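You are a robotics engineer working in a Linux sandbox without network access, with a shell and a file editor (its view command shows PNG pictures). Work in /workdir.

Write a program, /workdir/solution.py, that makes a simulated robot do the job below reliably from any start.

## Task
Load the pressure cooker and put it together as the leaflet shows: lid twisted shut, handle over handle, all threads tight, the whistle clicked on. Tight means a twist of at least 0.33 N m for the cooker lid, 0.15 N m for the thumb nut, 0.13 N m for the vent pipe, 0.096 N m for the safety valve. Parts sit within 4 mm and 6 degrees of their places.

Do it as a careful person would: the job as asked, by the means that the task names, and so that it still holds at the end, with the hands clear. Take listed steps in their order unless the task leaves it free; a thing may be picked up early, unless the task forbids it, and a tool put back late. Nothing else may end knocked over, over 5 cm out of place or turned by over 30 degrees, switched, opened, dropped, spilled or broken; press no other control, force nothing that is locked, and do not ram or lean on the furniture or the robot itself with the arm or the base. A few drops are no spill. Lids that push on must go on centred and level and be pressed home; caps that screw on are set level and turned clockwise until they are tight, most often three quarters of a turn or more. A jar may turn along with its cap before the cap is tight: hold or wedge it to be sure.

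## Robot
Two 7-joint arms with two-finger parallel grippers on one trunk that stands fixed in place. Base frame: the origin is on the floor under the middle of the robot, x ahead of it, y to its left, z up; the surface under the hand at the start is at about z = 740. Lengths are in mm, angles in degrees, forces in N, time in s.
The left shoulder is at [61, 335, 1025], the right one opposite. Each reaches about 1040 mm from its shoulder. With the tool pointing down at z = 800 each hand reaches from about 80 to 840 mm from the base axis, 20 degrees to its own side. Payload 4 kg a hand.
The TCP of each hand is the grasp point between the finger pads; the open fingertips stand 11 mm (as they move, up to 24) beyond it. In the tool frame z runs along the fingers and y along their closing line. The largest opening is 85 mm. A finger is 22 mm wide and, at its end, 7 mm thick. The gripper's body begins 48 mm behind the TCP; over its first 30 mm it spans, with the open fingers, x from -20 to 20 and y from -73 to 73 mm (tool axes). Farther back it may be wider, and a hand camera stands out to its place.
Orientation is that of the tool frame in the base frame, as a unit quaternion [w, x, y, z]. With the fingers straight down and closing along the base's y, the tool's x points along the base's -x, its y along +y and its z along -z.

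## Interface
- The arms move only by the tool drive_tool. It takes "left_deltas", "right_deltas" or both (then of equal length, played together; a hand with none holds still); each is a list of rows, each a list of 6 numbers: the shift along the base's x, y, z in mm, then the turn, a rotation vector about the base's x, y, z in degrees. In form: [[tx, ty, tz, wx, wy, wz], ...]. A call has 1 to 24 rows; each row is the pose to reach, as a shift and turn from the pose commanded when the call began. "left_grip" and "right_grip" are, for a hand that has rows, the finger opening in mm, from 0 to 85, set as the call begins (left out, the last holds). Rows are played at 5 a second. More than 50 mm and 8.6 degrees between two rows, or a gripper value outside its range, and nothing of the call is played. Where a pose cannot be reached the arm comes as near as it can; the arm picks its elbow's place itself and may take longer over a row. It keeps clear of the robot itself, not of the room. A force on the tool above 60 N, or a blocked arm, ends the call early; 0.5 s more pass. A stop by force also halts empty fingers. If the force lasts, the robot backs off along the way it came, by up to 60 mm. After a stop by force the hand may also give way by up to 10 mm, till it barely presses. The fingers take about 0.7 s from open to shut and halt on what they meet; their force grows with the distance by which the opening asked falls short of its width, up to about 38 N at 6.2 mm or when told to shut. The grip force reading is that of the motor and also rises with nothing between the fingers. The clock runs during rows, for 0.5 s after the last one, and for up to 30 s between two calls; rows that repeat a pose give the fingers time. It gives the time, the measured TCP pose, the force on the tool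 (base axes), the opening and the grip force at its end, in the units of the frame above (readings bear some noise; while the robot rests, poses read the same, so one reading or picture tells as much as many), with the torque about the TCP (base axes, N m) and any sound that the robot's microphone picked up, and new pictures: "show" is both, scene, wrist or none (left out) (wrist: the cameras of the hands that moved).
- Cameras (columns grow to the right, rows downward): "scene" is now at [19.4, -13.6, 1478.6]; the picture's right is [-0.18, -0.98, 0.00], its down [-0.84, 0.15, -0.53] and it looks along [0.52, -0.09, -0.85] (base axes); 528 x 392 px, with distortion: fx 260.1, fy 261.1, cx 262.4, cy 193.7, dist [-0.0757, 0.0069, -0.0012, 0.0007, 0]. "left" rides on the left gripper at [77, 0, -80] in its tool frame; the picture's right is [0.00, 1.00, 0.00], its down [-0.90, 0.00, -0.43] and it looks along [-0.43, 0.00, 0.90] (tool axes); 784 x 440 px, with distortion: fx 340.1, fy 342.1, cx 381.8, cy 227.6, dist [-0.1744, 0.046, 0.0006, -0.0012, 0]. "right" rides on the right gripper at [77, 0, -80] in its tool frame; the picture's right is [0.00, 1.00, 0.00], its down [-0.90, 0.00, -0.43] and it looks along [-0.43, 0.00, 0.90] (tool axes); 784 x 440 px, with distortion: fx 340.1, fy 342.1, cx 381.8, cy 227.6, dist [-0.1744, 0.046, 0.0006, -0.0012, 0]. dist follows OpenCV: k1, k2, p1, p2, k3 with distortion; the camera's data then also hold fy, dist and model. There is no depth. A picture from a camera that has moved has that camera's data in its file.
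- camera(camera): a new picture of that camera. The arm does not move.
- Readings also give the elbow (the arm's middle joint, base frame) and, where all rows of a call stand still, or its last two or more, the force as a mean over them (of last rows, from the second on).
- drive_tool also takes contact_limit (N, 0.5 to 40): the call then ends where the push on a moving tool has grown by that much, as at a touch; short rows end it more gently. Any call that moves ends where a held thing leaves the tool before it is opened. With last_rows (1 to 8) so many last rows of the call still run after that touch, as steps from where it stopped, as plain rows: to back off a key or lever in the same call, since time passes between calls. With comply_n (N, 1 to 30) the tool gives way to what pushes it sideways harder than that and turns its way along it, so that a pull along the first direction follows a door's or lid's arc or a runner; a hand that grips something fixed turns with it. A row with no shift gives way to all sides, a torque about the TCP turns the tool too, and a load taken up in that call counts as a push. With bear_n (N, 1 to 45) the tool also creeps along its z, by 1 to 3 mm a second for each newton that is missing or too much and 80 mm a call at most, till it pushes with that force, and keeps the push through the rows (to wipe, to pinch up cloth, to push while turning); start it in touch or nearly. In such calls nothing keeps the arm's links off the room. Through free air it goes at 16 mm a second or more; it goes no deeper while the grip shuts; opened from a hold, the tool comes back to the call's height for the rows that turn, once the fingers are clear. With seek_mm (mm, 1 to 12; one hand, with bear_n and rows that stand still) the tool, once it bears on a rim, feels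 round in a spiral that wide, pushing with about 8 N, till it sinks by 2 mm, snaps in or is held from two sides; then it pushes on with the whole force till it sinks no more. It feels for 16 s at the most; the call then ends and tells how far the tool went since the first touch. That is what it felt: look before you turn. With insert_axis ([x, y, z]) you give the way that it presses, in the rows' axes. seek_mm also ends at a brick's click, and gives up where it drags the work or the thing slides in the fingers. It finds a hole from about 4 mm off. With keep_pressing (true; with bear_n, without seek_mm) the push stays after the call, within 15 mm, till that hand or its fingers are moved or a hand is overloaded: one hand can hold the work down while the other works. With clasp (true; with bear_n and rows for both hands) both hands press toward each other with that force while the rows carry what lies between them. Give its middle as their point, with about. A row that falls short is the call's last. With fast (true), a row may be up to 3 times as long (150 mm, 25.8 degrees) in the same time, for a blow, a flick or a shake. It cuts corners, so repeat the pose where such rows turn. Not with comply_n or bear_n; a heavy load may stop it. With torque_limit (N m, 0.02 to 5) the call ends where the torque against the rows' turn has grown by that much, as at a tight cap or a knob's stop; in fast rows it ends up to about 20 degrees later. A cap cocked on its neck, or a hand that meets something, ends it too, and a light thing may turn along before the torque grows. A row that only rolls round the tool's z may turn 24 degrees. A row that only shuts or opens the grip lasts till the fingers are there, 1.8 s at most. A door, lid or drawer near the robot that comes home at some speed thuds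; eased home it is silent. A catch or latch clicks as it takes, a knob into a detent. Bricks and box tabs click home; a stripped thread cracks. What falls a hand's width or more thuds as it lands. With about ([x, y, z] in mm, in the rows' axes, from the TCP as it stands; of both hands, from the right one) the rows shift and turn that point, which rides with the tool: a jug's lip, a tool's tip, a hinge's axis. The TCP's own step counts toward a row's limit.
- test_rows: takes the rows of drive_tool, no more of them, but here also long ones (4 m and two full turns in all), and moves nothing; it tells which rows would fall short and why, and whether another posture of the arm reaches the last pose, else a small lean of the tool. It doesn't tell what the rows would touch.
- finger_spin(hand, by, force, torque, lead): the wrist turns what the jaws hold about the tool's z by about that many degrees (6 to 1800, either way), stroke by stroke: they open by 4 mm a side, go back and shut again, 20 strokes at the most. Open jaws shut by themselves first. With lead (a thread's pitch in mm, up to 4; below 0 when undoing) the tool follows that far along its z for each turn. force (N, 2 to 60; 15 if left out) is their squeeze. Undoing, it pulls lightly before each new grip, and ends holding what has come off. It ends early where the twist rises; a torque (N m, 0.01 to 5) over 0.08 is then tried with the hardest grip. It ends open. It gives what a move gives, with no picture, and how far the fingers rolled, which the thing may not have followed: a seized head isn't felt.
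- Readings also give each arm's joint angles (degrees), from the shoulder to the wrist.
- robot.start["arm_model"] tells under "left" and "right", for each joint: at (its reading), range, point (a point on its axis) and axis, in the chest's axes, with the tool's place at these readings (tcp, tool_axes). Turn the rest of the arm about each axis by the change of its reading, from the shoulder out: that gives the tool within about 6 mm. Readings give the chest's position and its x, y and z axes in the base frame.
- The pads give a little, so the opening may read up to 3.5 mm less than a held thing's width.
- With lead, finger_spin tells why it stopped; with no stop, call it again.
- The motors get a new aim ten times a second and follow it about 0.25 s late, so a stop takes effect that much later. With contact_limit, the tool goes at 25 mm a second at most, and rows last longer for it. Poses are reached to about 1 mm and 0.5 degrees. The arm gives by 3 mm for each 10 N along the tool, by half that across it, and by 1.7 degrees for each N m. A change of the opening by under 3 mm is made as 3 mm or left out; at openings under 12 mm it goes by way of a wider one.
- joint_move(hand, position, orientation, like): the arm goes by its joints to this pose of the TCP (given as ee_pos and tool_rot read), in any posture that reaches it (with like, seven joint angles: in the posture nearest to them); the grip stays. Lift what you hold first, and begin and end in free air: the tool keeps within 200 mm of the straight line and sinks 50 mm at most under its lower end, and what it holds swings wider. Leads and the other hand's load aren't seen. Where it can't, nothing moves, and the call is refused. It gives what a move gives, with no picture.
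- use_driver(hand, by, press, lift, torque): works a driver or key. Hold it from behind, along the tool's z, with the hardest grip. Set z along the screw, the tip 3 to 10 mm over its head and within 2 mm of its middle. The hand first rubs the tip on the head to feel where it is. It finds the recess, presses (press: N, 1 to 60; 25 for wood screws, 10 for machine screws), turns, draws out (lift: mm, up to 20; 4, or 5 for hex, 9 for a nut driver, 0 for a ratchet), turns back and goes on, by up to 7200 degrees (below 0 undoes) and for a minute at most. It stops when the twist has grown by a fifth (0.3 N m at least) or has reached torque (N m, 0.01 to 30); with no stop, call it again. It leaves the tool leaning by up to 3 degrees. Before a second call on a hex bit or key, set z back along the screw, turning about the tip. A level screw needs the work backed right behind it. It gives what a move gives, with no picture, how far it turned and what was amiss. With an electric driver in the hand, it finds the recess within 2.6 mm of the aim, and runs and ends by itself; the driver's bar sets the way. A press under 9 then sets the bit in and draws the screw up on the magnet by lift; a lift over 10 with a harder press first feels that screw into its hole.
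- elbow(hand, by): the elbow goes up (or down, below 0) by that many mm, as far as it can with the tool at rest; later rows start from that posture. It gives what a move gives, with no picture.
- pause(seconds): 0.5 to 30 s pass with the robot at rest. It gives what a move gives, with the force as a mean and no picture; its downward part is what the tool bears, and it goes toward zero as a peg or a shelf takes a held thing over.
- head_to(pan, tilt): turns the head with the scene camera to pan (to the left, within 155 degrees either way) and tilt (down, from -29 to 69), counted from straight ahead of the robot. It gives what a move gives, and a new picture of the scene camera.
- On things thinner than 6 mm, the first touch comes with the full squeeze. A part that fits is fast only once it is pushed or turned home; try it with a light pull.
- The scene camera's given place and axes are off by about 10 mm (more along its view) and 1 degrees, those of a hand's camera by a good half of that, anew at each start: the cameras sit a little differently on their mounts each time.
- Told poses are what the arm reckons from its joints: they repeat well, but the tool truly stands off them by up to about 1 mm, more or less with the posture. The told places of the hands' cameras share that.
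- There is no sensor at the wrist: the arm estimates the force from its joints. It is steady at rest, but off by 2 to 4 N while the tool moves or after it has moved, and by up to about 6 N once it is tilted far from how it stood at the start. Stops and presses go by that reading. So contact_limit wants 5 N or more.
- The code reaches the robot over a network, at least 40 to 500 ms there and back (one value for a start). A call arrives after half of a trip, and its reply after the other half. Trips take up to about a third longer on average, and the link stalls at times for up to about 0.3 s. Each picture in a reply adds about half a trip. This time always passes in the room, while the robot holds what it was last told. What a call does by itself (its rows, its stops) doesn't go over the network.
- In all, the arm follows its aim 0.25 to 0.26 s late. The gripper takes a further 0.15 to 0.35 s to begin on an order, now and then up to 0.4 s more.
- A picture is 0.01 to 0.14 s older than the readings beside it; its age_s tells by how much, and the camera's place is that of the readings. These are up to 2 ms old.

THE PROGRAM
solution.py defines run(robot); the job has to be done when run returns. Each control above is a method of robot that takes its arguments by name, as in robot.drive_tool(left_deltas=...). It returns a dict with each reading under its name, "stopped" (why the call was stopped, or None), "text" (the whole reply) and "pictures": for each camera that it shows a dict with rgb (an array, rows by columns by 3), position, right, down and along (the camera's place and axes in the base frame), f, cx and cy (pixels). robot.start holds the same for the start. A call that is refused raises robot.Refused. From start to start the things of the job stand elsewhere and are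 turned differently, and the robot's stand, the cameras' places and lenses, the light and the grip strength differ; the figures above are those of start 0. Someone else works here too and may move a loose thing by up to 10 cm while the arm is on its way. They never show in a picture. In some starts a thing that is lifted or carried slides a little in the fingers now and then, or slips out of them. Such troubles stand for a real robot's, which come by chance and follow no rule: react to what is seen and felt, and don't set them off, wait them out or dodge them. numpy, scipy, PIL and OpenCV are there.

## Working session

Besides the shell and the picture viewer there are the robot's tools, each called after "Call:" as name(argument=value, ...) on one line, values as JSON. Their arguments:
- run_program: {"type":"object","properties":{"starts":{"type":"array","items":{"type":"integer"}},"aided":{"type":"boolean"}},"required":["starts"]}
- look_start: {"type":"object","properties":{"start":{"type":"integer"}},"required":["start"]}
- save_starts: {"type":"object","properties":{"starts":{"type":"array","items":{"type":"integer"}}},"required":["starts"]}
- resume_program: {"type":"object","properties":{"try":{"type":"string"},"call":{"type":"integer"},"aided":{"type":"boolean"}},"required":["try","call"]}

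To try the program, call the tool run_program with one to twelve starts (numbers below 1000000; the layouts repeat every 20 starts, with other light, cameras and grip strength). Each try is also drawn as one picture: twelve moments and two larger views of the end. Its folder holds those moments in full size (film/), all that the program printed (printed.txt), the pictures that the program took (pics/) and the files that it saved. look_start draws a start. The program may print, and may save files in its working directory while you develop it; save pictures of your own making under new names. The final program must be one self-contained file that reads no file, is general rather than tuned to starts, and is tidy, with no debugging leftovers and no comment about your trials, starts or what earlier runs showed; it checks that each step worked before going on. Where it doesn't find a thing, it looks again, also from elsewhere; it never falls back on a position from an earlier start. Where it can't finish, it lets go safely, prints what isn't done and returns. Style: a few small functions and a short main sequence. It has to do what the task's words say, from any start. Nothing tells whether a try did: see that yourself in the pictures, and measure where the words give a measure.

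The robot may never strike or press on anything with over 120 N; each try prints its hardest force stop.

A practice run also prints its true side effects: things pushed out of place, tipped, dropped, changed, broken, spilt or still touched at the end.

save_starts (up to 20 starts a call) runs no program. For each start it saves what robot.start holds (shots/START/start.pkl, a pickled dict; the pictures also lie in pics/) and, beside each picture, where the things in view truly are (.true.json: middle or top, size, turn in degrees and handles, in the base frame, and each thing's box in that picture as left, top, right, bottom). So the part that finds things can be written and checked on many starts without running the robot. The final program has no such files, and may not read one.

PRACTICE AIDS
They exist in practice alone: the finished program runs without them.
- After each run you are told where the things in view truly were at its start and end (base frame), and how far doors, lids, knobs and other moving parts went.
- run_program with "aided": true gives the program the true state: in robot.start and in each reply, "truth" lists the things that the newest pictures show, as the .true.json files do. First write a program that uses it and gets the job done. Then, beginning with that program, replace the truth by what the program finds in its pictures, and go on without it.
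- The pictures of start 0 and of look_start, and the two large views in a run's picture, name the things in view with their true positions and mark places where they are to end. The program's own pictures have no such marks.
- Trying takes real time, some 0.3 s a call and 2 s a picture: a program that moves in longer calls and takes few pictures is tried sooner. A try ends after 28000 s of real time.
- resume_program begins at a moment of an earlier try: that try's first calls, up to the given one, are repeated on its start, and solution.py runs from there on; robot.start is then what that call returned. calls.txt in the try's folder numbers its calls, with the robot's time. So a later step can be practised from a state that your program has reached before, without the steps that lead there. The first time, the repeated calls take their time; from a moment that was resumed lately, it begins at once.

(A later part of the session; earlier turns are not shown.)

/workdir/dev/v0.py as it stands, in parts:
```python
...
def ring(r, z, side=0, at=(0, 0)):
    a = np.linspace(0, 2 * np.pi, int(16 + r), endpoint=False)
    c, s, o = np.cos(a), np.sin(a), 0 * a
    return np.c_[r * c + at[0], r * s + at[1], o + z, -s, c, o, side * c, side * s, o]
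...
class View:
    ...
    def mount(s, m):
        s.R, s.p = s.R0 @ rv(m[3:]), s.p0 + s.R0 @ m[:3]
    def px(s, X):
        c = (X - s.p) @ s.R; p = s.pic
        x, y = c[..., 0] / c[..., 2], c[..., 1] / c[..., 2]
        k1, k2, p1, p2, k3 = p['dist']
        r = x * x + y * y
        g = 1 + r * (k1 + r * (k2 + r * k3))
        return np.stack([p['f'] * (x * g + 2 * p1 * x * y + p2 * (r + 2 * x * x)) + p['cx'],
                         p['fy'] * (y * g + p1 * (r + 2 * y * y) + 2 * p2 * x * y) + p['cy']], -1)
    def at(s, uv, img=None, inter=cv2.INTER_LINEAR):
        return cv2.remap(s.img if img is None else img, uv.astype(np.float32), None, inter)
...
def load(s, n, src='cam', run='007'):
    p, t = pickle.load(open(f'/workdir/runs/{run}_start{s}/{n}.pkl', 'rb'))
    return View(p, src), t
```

View /workdir/pics/a.png

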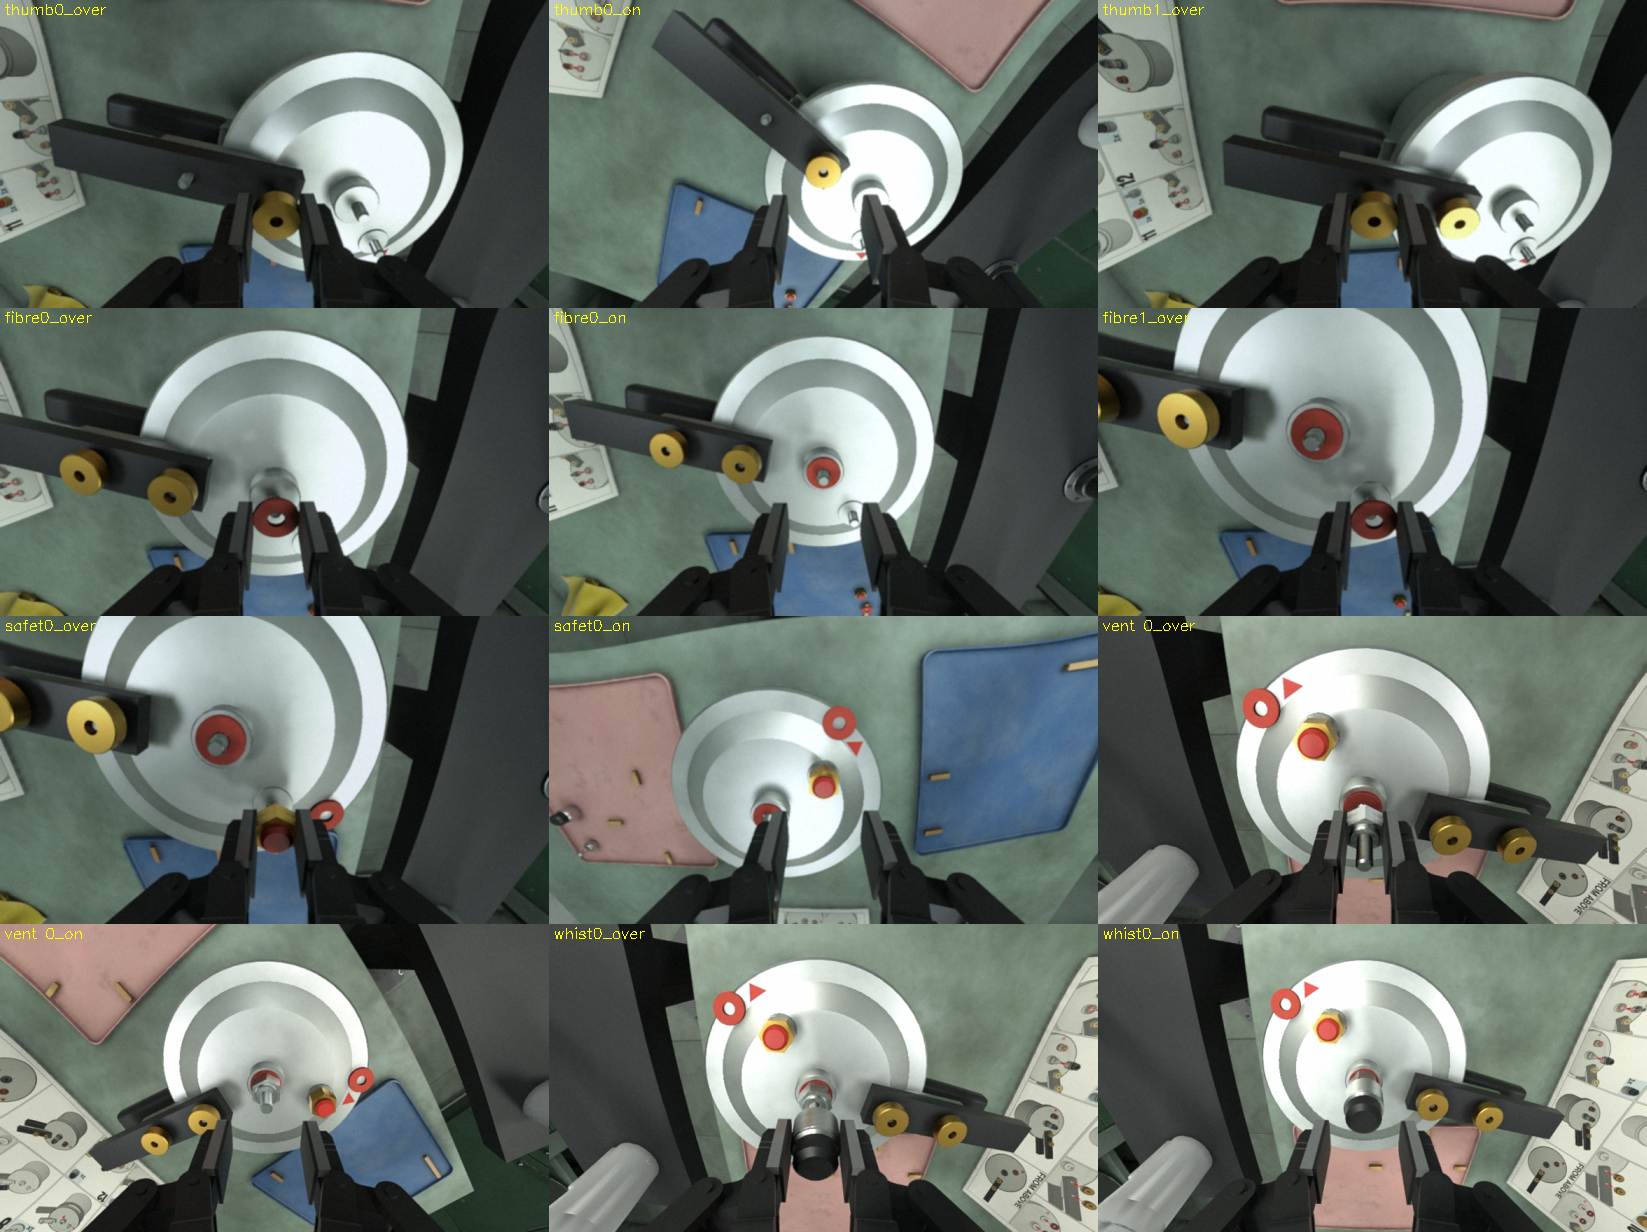

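```bash
cd /workdir/dev; cat > lay2.py <<'E'
import json,glob,numpy as np
for s in range(20):
    T={}
    for f in sorted(glob.glob(f'/workdir/shots/{s}/pics/*.true.json')):
        for t in json.load(open(f))['things']: T.setdefault(t['name'],t)
    c=lambda n: np.array(T[n]['centre'][:2]) if n in T else np.full(2,np.nan)
    u=lambda a: np.array([np.cos(np.radians(a)),np.sin(np.radians(a))])
    a=T['pressure cooker']['yaw']+90; P=c('pressure cooker')-53.5*u(a)
    L,R=np.array([61,335]),np.array([61,-335]); d=lambda p,q:np.linalg.norm(p-q)
    h=T['lid handle']; ty=T['cooker pans tray']['yaw']
    print(s,'pot',P.round().astype(int),round(a),'R %d Lstud %d'%(d(P,R),d(P+104*u(a),L)),'mid',((c('ring trivet')+c('pan cover'))/2).round(),'gap %.0f'%d(c('ring trivet'),c('pan cover')),
      'hgrip %.0f yaw %d'%(d(c('lid handle')-37*u(h['yaw']+90),L),h['yaw']+90),'lid',T['cooker lid']['yaw']+90,'tray',ty,'triv',(T['ring trivet']['yaw']-ty+45)%90-45,'gask',(T['gasket']['yaw']-ty+45)%90-45,'dal %.0f'%d(c('dal pan'),R),'vent %.0f'%d(c('vent pipe'),R))
print(set(T))
for n,t in T.items():
    if 'leaf' in n or 'card' in n or 'sheet' in n: print(t)
E
python3 lay2.py; grep -h "left_torque\|^#\|tool_rot" ../runs/013_start0/log.txt | grep -v right | tail -40 | cut -c1-150; cat ../runs/013_start0/printed.txt | cut -c1-170 | tail -30; df -h /workdir | tail -1
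```

```text
0 pot [412 -90] 2 R 427 Lstud 619 mid [354. -76.] gap 453 hgrip 631 yaw 194 lid -86.0 tray -91.0 triv 0.0 gask 0.0 dal 451 vent 523
1 pot [539 -18] -1 R 573 Lstud 681 mid [488.  16.] gap 436 hgrip 561 yaw -3 lid 267.0 tray -91.0 triv 0.0 gask 0.0 dal 596 vent 638
2 pot [432   4] 15 R 502 Lstud 561 mid [358.  18.] gap 465 hgrip 593 yaw 178 lid -85.0 tray -94.0 triv 0.0 gask 0.0 dal 453 vent 491
3 pot [556 -54] 0 R 569 Lstud 714 mid [496. -82.] gap 457 hgrip 591 yaw 1 lid -89.0 tray -92.0 triv 0.0 gask 0.0 dal 598 vent 666
#15 camera {'camera': 'left'}
#16 drive_tool {'bear_n': 28, 'left_deltas': ([-0.8, -3.7, 0.0, -0.0, 0.2, -2.7], 6)}
left_tool_rot: [0.0, 0.999, 0.036, 0.002]
left_torque: [-0.26, 0.17, -0.07]
#17 camera {'camera': 'left'}
#18 drive_tool {'bear_n': 28, 'left_deltas': ([-0.9, -3.3, 0.0, -0.0, 0.2, -2.6], 6)}
left_tool_rot: [-0.001, 1.0, 0.026, 0.002]
left_torque: [-0.18, 0.05, 0.59]
#19 camera {'camera': 'left'}
#20 drive_tool {'bear_n': 28, 'left_deltas': ([-0.9, -5.4, 0.0, -0.1, 0.2, -4.0], 6)}
left_tool_rot: [0.0, 1.0, -0.009, 0.003]
left_torque: [-0.15, -0.02, 0.45]
#21 camera {'camera': 'left'}
#22 drive_tool {'bear_n': 28, 'left_deltas': ([-1.3, -4.6, 0.0, 0.0, 0.3, -2.5], 6)}
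left_tool_rot: [0.0, 1.0, -0.031, 0.0]
left_torque: [-0.14, -0.22, 0.73]
#23 camera {'camera': 'left'}
#24 drive_tool {'bear_n': 28, 'left_deltas': ([-0.9, -3.7, 0.0, 0.0, 0.0, -2.4], 6)}
left_tool_rot: [-0.001, 0.999, -0.051, 0.0]
left_torque: [-0.26, 0.1, 0.51]
#25 camera {'camera': 'left'}
#26 drive_tool {'bear_n': 28, 'left_deltas': ([-1.0, -3.5, 0.0, -0.1, 0.0, -2.7], 6)}
left_tool_rot: [0.0, 0.997, -0.073, -0.001]
left_torque: [-0.38, 0.14, 0.57]
#27 camera {'camera': 'left'}
#28 drive_tool {'bear_n': 28, 'left_deltas': ([-0.8, -3.2, 0.0, -0.0, -0.1, -2.6], 6)}
left_tool_rot: [0.0, 0.995, -0.1, 0.002]
left_torque: [-0.26, 0.3, 0.6]
#29 camera {'camera': 'left'}
#30 drive_tool {'bear_n': 28, 'left_deltas': ([-0.4, -2.0, 0.0, 0.0, 0.2, -2.0], 6)}
left_tool_rot: [0.0, 0.993, -0.119, 0.0]
left_torque: [-0.31, 0.19, 0.68]
#31 camera {'camera': 'left'}
#32 drive_tool {'left_deltas': ([0.0, 0.0, 0.0, 0.0, 0.0, -0.0], 1), 'left_grip': 44.0}
left_tool_rot: [0.001, 0.993, -0.118, -0.001]
left_torque: [-0.36, 0.18, 0.04]
#33 drive_tool {'left_deltas': ([0.0, 0.0, 80.0, 0.0, 0.0, 0.0], 2)}
left_tool_rot: [-0.005, 0.992, -0.129, -0.012]
left_torque: [0.02, -0.21, 0.11]
#34 camera {'camera': 'left'}
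#5 gripped l p [465.2 -30.  901.8] yaw -132.1 F [-0.6  1.   1.3] T [0.13, -0.24, 0.16] w 23.9 j7 -78.7
-17 lid -60.0 pot -88.0 [465.0, -88.0, 805.0] F [-5.8  5.1 27.7] Tz -0.46 Taxis 0.13 23.9 901.4
-34 lid -76.0 pot -88.0 [465.0, -88.0, 805.0] F [-3.   6.1 27.8] Tz -0.16 Taxis 0.37 23.9 901.1
-36.5 lid -78.0 pot -88.0 [465.0, -88.0, 805.0] F [-2.6  6.  27.5] Tz -0.22 Taxis 0.29 23.9 901.0
-39.0 lid -81.0 pot -88.0 [465.0, -88.0, 805.0] F [-1.2  6.2 28.5] Tz -0.09 Taxis 0.42 23.9 900.9
-41.5 lid -84.0 pot -88.0 [465.0, -88.0, 805.0] F [ 0.4  6.1 27.2] Tz -0.20 Taxis 0.28 23.9 900.9
-44.0 lid -86.0 pot -88.0 [465.0, -88.0, 805.0] F [ 3.3  5.6 27.7] Tz -0.07 Taxis 0.36 23.9 900.8
-46.5 lid -87.0 pot -88.0 [465.0, -89.0, 805.0] F [ 1.4 10.2 29.2] Tz 0.59 Taxis 1.40 23.9 900.7
-49.0 lid -91.0 pot -92.0 [465.0, -92.0, 805.0] F [ 2.2 11.3 29.5] Tz 0.45 Taxis 1.36 23.9 900.9
-51.5 lid -93.0 pot -95.0 [465.0, -95.0, 805.0] F [ 4.6 10.4 27.6] Tz 0.73 Taxis 1.58 23.9 900.5
-54.0 lid -96.0 pot -97.0 [464.0, -97.0, 805.0] F [ 5.7 11.1 28.6] Tz 0.51 Taxis 1.43 23.9 900.8
-56.5 lid -98.0 pot -100.0 [463.0, -99.0, 805.0] F [ 6.2 10.5 29.1] Tz 0.57 Taxis 1.47 23.9 900.6
-59.0 lid -101.0 pot -103.0 [462.0, -103.0, 805.0] F [ 8.1  9.1 28.5] Tz 0.60 Taxis 1.44 23.9 901.0
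-61.5 lid -103.0 pot -105.0 [462.0, -104.0, 805.0] F [ 8.2  8.  27.7] Tz 0.68 Taxis 1.45 23.9 900.7
   TRUE pressure cooker [462.0, -104.0, 805.0] -105.0 0 [740.0, 870.0]
   TRUE cooker lid [427.0, -95.0, 883.0] -103.0 0 [857.0, 910.0]
/dev/vda        252G  2.2G   79G   3% /Traceback (most recent call last):
  File "/workdir/dev/lay2.py", line 10, in <module>
    h=T['lid handle']; ty=T['cooker pans tray']['yaw']
                          ~^^^^^^^^^^^^^^^^^^^^
KeyError: 'cooker pans tray'
```

```bash
cd /workdir/dev; sed -i "s/ty=T\['cooker pans tray'\]\['yaw'\]/ty=T['gasket']['yaw']/" lay2.py; python3 lay2.py; cat ../runs/011_start0/printed.txt | cut -c1-150 | tail -25; cat ../runs/012_start0/printed.txt | cut -c1-150 | tail -25
```

```text
0 pot [412 -90] 2 R 427 Lstud 619 mid [354. -76.] gap 453 hgrip 631 yaw 194 lid -86.0 tray -91.0 triv 0.0 gask 0.0 dal 451 vent 523
1 pot [539 -18] -1 R 573 Lstud 681 mid [488.  16.] gap 436 hgrip 561 yaw -3 lid 267.0 tray -91.0 triv 0.0 gask 0.0 dal 596 vent 638
2 pot [432   4] 15 R 502 Lstud 561 mid [358.  18.] gap 465 hgrip 593 yaw 178 lid -85.0 tray -94.0 triv 0.0 gask 0.0 dal 453 vent 491
3 pot [556 -54] 0 R 569 Lstud 714 mid [496. -82.] gap 457 hgrip 591 yaw 1 lid -89.0 tray -92.0 triv 0.0 gask 0.0 dal 598 vent 666
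4 pot [447  92] -12 R 575 Lstud 554 mid [390.  56.] gap 467 hgrip 456 yaw 0 lid 270.0 tray -91.0 triv 0.0 gask 0.0 dal 502 vent 534
5 pot [430   4] 0 R 501 Lstud 577 mid [344.  -2.] gap 447 hgrip 433 yaw -3 lid 267.0 tray -91.0 triv 0.0 gask 0.0 dal 443 vent 491
6 pot [453  81] -7 R 571 Lstud 562 mid [399. 112.] gap 483 hgrip 448 yaw -6 lid 264.0 tray -91.0 triv 0.0 gask 0.0 dal 530 vent 548
7 pot [510 -74] -4 R 518 Lstud 691 mid [437. -91.] gap 442 hgrip 736 yaw 173 lid 265.0 tray -87.0 triv 0.0 gask 0.0 dal 535 vent 612
8 pot [531  20] -15 R 589 Lstud 665 mid [436.   8.] gap 461 hgrip 508 yaw 0 lid 270.0 tray -91.0 triv 0.0 gask 0.0 dal 541 vent 588
9 pot [536 107] -8 R 649 Lstud 626 mid [500. 113.] gap 432 hgrip 562 yaw 2 lid -88.0 tray -89.0 triv 0.0 gask 0.0 dal 631 vent 651
10 pot [579 139] 4 R 702 Lstud 649 mid [502. 118.] gap 452 hgrip 554 yaw -4 lid 266.0 tray -95.0 triv 0.0 gask 0.0 dal 626 vent 634
11 pot [ 535 -117] -3 R 521 Lstud 736 mid [450. -96.] gap 523 hgrip 617 yaw -2 lid -88.0 tray -87.0 triv 0.0 gask 0.0 dal 550 vent 638
12 pot [612   5] 18 R 647 Lstud 714 mid [545.  30.] gap 471 hgrip 640 yaw 7 lid 268.0 tray -89.0 triv 0.0 gask 0.0 dal 647 vent 695
13 pot [470  20] -10 R 542 Lstud 610 mid [438.  48.] gap 501 hgrip 501 yaw 2 lid -88.0 tray -86.0 triv 0.0 gask 0.0 dal 549 vent 600
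14 pot [614 100] -11 R 704 Lstud 703 mid [542. 101.] gap 442 hgrip 600 yaw -1 lid 269.0 tray -91.0 triv 0.0 gask 0.0 dal 664 vent 687
15 pot [540  25] 10 R 599 Lstud 651 mid [437.  12.] gap 467 hgrip 509 yaw -2 lid 268.0 tray -85.0 triv 0.0 gask 0.0 dal 547 vent 606
16 pot [504  17] -14 R 565 Lstud 643 mid [460.  16.] gap 459 hgrip 686 yaw 195 lid -84.0 tray -90.0 triv 0.0 gask 0.0 dal 559 vent 605
17 pot [457   2] -7 R 519 Lstud 607 mid [392.   3.] gap 438 hgrip 478 yaw 2 lid -88.0 tray -91.0 triv 0.0 gask 0.0 dal 493 vent 538
18 pot [472 -20] 13 R 517 Lstud 610 mid [451.   6.] gap 467 hgrip 579 yaw 7 lid -82.0 tray -91.0 triv 0.0 gask 0.0 dal 536 vent 584
19 pot [433 -29] 14 R 481 Lstud 581 mid [341. -12.] gap 503 hgrip 539 yaw 192 lid 270.0 tray -82.0 triv 0.0 gask 0.0 dal 457 vent 531
{'pressure cooker', 'ring trivet', 'rice pan', 'dal pan', 'gasket', 'thumb nut', 'cooker lid', 'whistle weight', 'fibre washer', 'pan cover', 'lid handle', 'cooker pans tray', 'vent pipe', 'safety valve'}
   TRUE pressure cooker [465.0, -88.0, 805.0] -88.0 0 [740.0, 870.0]
   TRUE cooker lid [428.0, -83.0, 884.0] -66.0 0 [857.0, 910.0]
#12 twist l p [411.9 -90.  909. ] yaw 145.1 F [-2.8 -1.2  8. ] T [0.35, -0.04, 0.37] w 29.5 j7 -15.1
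   TRUE pressure cooker [465.0, -88.0, 805.0] -88.0 0 [740.0, 870.0]
   TRUE cooker lid [428.0, -84.0, 884.0] -71.0 0 [857.0, 910.0]
#14 twist l p [412. -90. 909.] yaw 140.5 F [-3.5 -0.6  7. ] T [0.3, -0.2, 0.46] w 29.5 j7 -11.1
   TRUE pressure cooker [465.0, -88.0, 805.0] -88.0 0 [740.0, 870.0]
   TRUE cooker lid [429.0, -85.0, 884.0] -76.0 0 [857.0, 910.0]
#16 twist l p [412.  -90.1 908.9] yaw 135.6 F [-3.6 -0.8  7.1] T [0.24, -0.19, 0.46] w 29.5 j7 -6.8
   TRUE pressure cooker [465.0, -88.0, 805.0] -88.0 0 [740.0, 870.0]
   TRUE cooker lid [429.0, -87.0, 884.0] -81.0 0 [857.0, 910.0]
#18 twist l p [411.9 -90.1 908.8] yaw 130.5 F [-3.4  0.   7.3] T [-0.07, -0.03, 0.35] w 29.5 j7 -2.4
   TRUE pressure cooker [465.0, -88.0, 805.0] -88.0 0 [740.0, 870.0]
   TRUE cooker lid [429.0, -89.0, 883.0] -86.0 0 [857.0, 910.0]
#20 twist l p [412.2 -90.5 908.5] yaw 125.4 F [-3.9  0.9  7.9] T [0.0, -0.22, 0.38] w 30.1 j7 2.1
   TRUE pressure cooker [465.0, -88.0, 805.0] -88.0 0 [740.0, 870.0]
   TRUE cooker lid [429.0, -89.0, 883.0] -87.0 0 [857.0, 910.0]
#22 twist l p [412.3 -91.  908.6] yaw 120.4 F [-2.3 -1.4  6.7] T [-0.07, -0.23, 0.25] w 30.1 j7 6.4
   TRUE pressure cooker [465.0, -88.0, 805.0] -88.0 0 [740.0, 870.0]
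   TRUE cooker lid [429.0, -89.0, 883.0] -87.0 0 [857.0, 910.0]
#24 twist l p [412.1 -90.9 908.3] yaw 115.3 F [-2.1 -1.3  5.7] T [-0.08, -0.18, 0.23] w 29.5 j7 10.7
   TRUE pressure cooker [465.0, -88.0, 805.0] -88.0 0 [740.0, 870.0]
   TRUE cooker lid [429.0, -89.0, 883.0] -87.0 0 [857.0, 910.0]
   TRUE pressure cooker [465.0, -88.0, 805.0] -88.0 0 [740.0, 870.0]
   TRUE cooker lid [429.0, -89.0, 883.0] -87.0 0 [857.0, 910.0]
   TRUE pressure cooker [464.0, -93.0, 805.0] -92.0 0 [740.0, 870.0]
   TRUE cooker lid [428.0, -91.0, 884.0] -89.0 0 [857.0, 910.0]
#25 twist l p [490.1 -92.5 901.9] yaw 178.3 F [-0.5 -0.5 -3.3] T [-0.21, 0.27, 0.32] w 23.9 j7 -39.1
   TRUE pressure cooker [464.0, -94.0, 805.0] -94.0 0 [740.0, 870.0]
   TRUE cooker lid [428.0, -91.0, 884.0] -91.0 0 [857.0, 910.0]
#27 twist l p [490.6 -95.1 902. ] yaw 176.6 F [-0.3  1.5 -3.7] T [-0.43, 0.05, 0.24] w 23.9 j7 -37.7
   TRUE pressure cooker [465.0, -95.0, 805.0] -95.0 0 [740.0, 870.0]
   TRUE cooker lid [429.0, -92.0, 884.0] -93.0 0 [857.0, 910.0]
#29 twist l p [490.2 -98.  901.8] yaw 174.5 F [ 0.  -0.8 -4.2] T [-0.28, 0.12, 0.35] w 23.9 j7 -36.1
   TRUE pressure cooker [464.0, -97.0, 805.0] -97.0 0 [740.0, 870.0]
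   TRUE cooker lid [428.0, -93.0, 884.0] -95.0 0 [857.0, 910.0]
#31 twist l p [ 489.6 -100.4  902. ] yaw 172.5 F [-0.3 -0.8 -3.9] T [-0.23, 0.29, 0.34] w 23.9 j7 -34.6
   TRUE pressure cooker [463.0, -99.0, 805.0] -99.0 0 [740.0, 870.0]
   TRUE cooker lid [428.0, -93.0, 884.0] -97.0 0 [857.0, 910.0]
#33 twist l p [ 489.5 -103.2  902.2] yaw 170.7 F [-0.5  0.9 -3.7] T [-0.13, 0.2, 0.37] w 23.9 j7 -33.1
   TRUE pressure cooker [463.0, -101.0, 805.0] -101.0 0 [740.0, 870.0]
   TRUE cooker lid [428.0, -94.0, 884.0] -99.0 0 [857.0, 910.0]
#35 twist l p [ 488.6 -106.1  902. ] yaw 168.5 F [-2.8  0.6 -3.6] T [-0.2, 0.23, 0.39] w 23.9 j7 -31.4
   TRUE pressure cooker [463.0, -103.0, 805.0] -103.0 0 [740.0, 870.0]
   TRUE cooker lid [428.0, -94.0, 884.0] -101.0 0 [857.0, 910.0]
#37 twist l p [ 488.  -108.4  901.9] yaw 166.6 F [-1.1  0.3 -3.4] T [-0.13, 0.0, 0.42] w 23.9 j7 -29.9
   TRUE pressure cooker [462.0, -104.0, 805.0] -105.0 0 [740.0, 870.0]
   TRUE cooker lid [428.0, -95.0, 884.0] -103.0 0 [857.0, 910.0]
   TRUE pressure cooker [462.0, -104.0, 805.0] -105.0 0 [740.0, 870.0]
   TRUE cooker lid [428.0, -95.0, 883.0] -103.0 0 [857.0, 910.0]
```

```bash
cd /workdir/dev; cat > c2.py <<'E'
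from v0 import *
import os
rows={}
def add(n,c): rows.setdefault(n,[]).append(c)
for s in (0,6,18,19,7,12):
  for h in ('left','right'):
    for nm in ('high','cal0','cal1','cal2','cal3','cal4','cal5','cal6','pot0'):
        try: v,T=load(s,f'{h}_{nm}')
        except Exception as e: continue
        f=f'mount_{h}{s}.pkl'
        if not os.path.exists(f): continue
        v.mount(pickle.load(open(f,'rb')))
        im=cv2.GaussianBlur(v.pic['rgb'].astype(np.float32),(0,0),.7)
        level=np.percentile(im.max(2)[:280],70)
        def samp(n,P):
            uv=v.px(np.array(P,float))
            if (uv>10).all() and (uv<[770,430]).all() and v.at(uv[None],v.free,0).all():
                c=np.median(v.at(uv[None],im)[0],0); add(n,[*c,level])
        for t in T:
            c=np.array(t['centre']); top=t['foot_top_z'][1]; n=t['name']
            rg=lambda r,z: ring(r,z)[:,:3]+[c[0],c[1],0]
            if n=='thumb nut': samp(n,rg(8,756)); samp('tray_b',rg(20,744))
            if n=='fibre washer': samp(n,rg(8,754))
            if n=='safety valve': samp(n,rg(3,top))
            if n=='whistle weight': samp(n,rg(5,top)); samp('tray_p',rg(30,744))
            if n=='vent pipe': samp(n,rg(7,756))
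            if n=='dal pan': samp(n,rg(25,768))
            if n=='rice pan': samp(n,rg(25,768))
            if n=='pan cover': samp(n,rg(35,751))
            if n=='gasket': samp(n,rg(82.6,758))
            if n=='lid handle': samp(n,rg(7,top-1))
            if n=='cooker lid': samp(n,rg(35,771))
            if n=='pressure cooker':
                u=np.array([np.cos(np.radians(t['yaw']+90)),np.sin(np.radians(t['yaw']+90)),0])
                samp('pothandle',ring(6,0)[:,:3]+[c[0],c[1],848]+90*u); samp('table',ring(6,0)[:,:3]+[c[0],c[1],740]+90*u+np.cross(u,[0,0,70]))
for n,a in rows.items():
    a=np.array(a); R,G,B,l=a.T; M=a[:,:3].max(1); m=a[:,:3].min(1)
    q=lambda x: np.percentile(x,[0,10,50,90,100]).round(2)
    print(f'{n:15s}{len(a):3d} red',q((R-np.maximum(G,B))/M),'yel',q((np.minimum(R,G)-B)/M),'val',q(M/l),'sat',q((M-m)/M))
E
python3 c2.py | sed 's/  */ /g'
```

```text
fibre washer 85 red [0.44 0.54 0.56 0.6 0.61] yel [0.03 0.04 0.07 0.07 0.09] val [1. 1.1 1.23 1.37 1.47] sat [0.49 0.6 0.62 0.67 0.68]
cooker lid 26 red [-0.13 -0.13 -0.1 -0.03 -0.02] yel [-0.13 -0.13 -0.05 0.02 0.05] val [0.88 0.9 1.03 1.31 1.65] sat [0.05 0.06 0.1 0.13 0.13]
thumb nut 85 red [-0.01 0. 0.14 0.21 0.22] yel [0.04 0.31 0.45 0.47 0.48] val [0.76 0.88 1.31 1.66 1.87] sat [0.04 0.34 0.58 0.65 0.68]
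tray_b 84 red [-0.48 -0.43 -0.37 -0.29 -0.22] yel [-0.48 -0.43 -0.37 -0.29 -0.22] val [0.79 0.86 0.93 1. 1.11] sat [0.22 0.29 0.37 0.43 0.48]
safety valve 43 red [0.33 0.45 0.54 0.63 0.7 ] yel [-0.07 0. 0.03 0.04 0.05] val [1.05 1.17 1.33 1.45 1.52] sat [0.39 0.46 0.57 0.67 0.75]
pan cover 15 red [-0.11 -0.1 -0.03 -0. -0. ] yel [-0.11 -0.1 -0. 0. 0.01] val [1.25 1.35 1.64 1.97 2.07] sat [0. 0. 0.03 0.1 0.11]
pothandle 8 red [-0.13 -0.12 -0.08 -0.04 -0.03] yel [-0.13 -0.12 -0.07 -0.02 0. ] val [0.46 0.47 0.54 0.72 0.74] sat [0.03 0.04 0.08 0.12 0.13]
table 14 red [-0.16 -0.15 -0.13 -0.09 -0.06] yel [-0.11 -0.08 -0. 0.01 0.03] val [0.74 0.77 0.85 0.99 1.35] sat [0.06 0.11 0.13 0.15 0.16]
dal pan 17 red [0.16 0.17 0.19 0.2 0.2 ] yel [0.43 0.46 0.49 0.56 0.58] val [1.21 1.24 1.32 1.41 1.62] sat [0.61 0.64 0.68 0.75 0.78]
rice pan 25 red [-0.03 -0.03 -0.02 -0.01 -0.01] yel [0.01 0.02 0.05 0.08 0.08] val [1.17 1.26 1.43 1.54 1.85] sat [0.02 0.03 0.07 0.09 0.1 ]
gasket 6 red [-0.1 -0.07 -0.04 -0.03 -0.01] yel [-0.1 -0.06 -0.01 0.07 0.12] val [0.34 0.34 0.35 0.37 0.38] sat [0.02 0.03 0.05 0.13 0.17]
vent pipe 18 red [-0.06 -0.04 -0.02 0.05 0.08] yel [-0.05 -0.03 0.03 0.07 0.08] val [0.62 0.64 0.73 0.86 1.01] sat [0.02 0.03 0.06 0.1 0.15]
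whistle weight 21 red [-0.11 -0.1 -0.07 -0.05 -0.05] yel [-0.1 -0.1 -0.05 -0.01 0. ] val [0.26 0.27 0.3 0.34 0.47] sat [0.05 0.06 0.07 0.1 0.11]
tray_p 20 red [0.17 0.19 0.2 0.22 0.22] yel [-0.01 -0. 0.04 0.06 0.06] val [0.88 0.97 1.06 1.16 1.44] sat [0.18 0.2 0.24 0.27 0.28]
lid handle 10 red [-0.16 -0.16 -0.12 -0.03 -0. ] yel [-0.16 -0.16 -0.12 0.02 0.05] val [0.32 0.35 0.41 0.52 0.61] sat [0.05 0.05 0.12 0.16 0.16]
```

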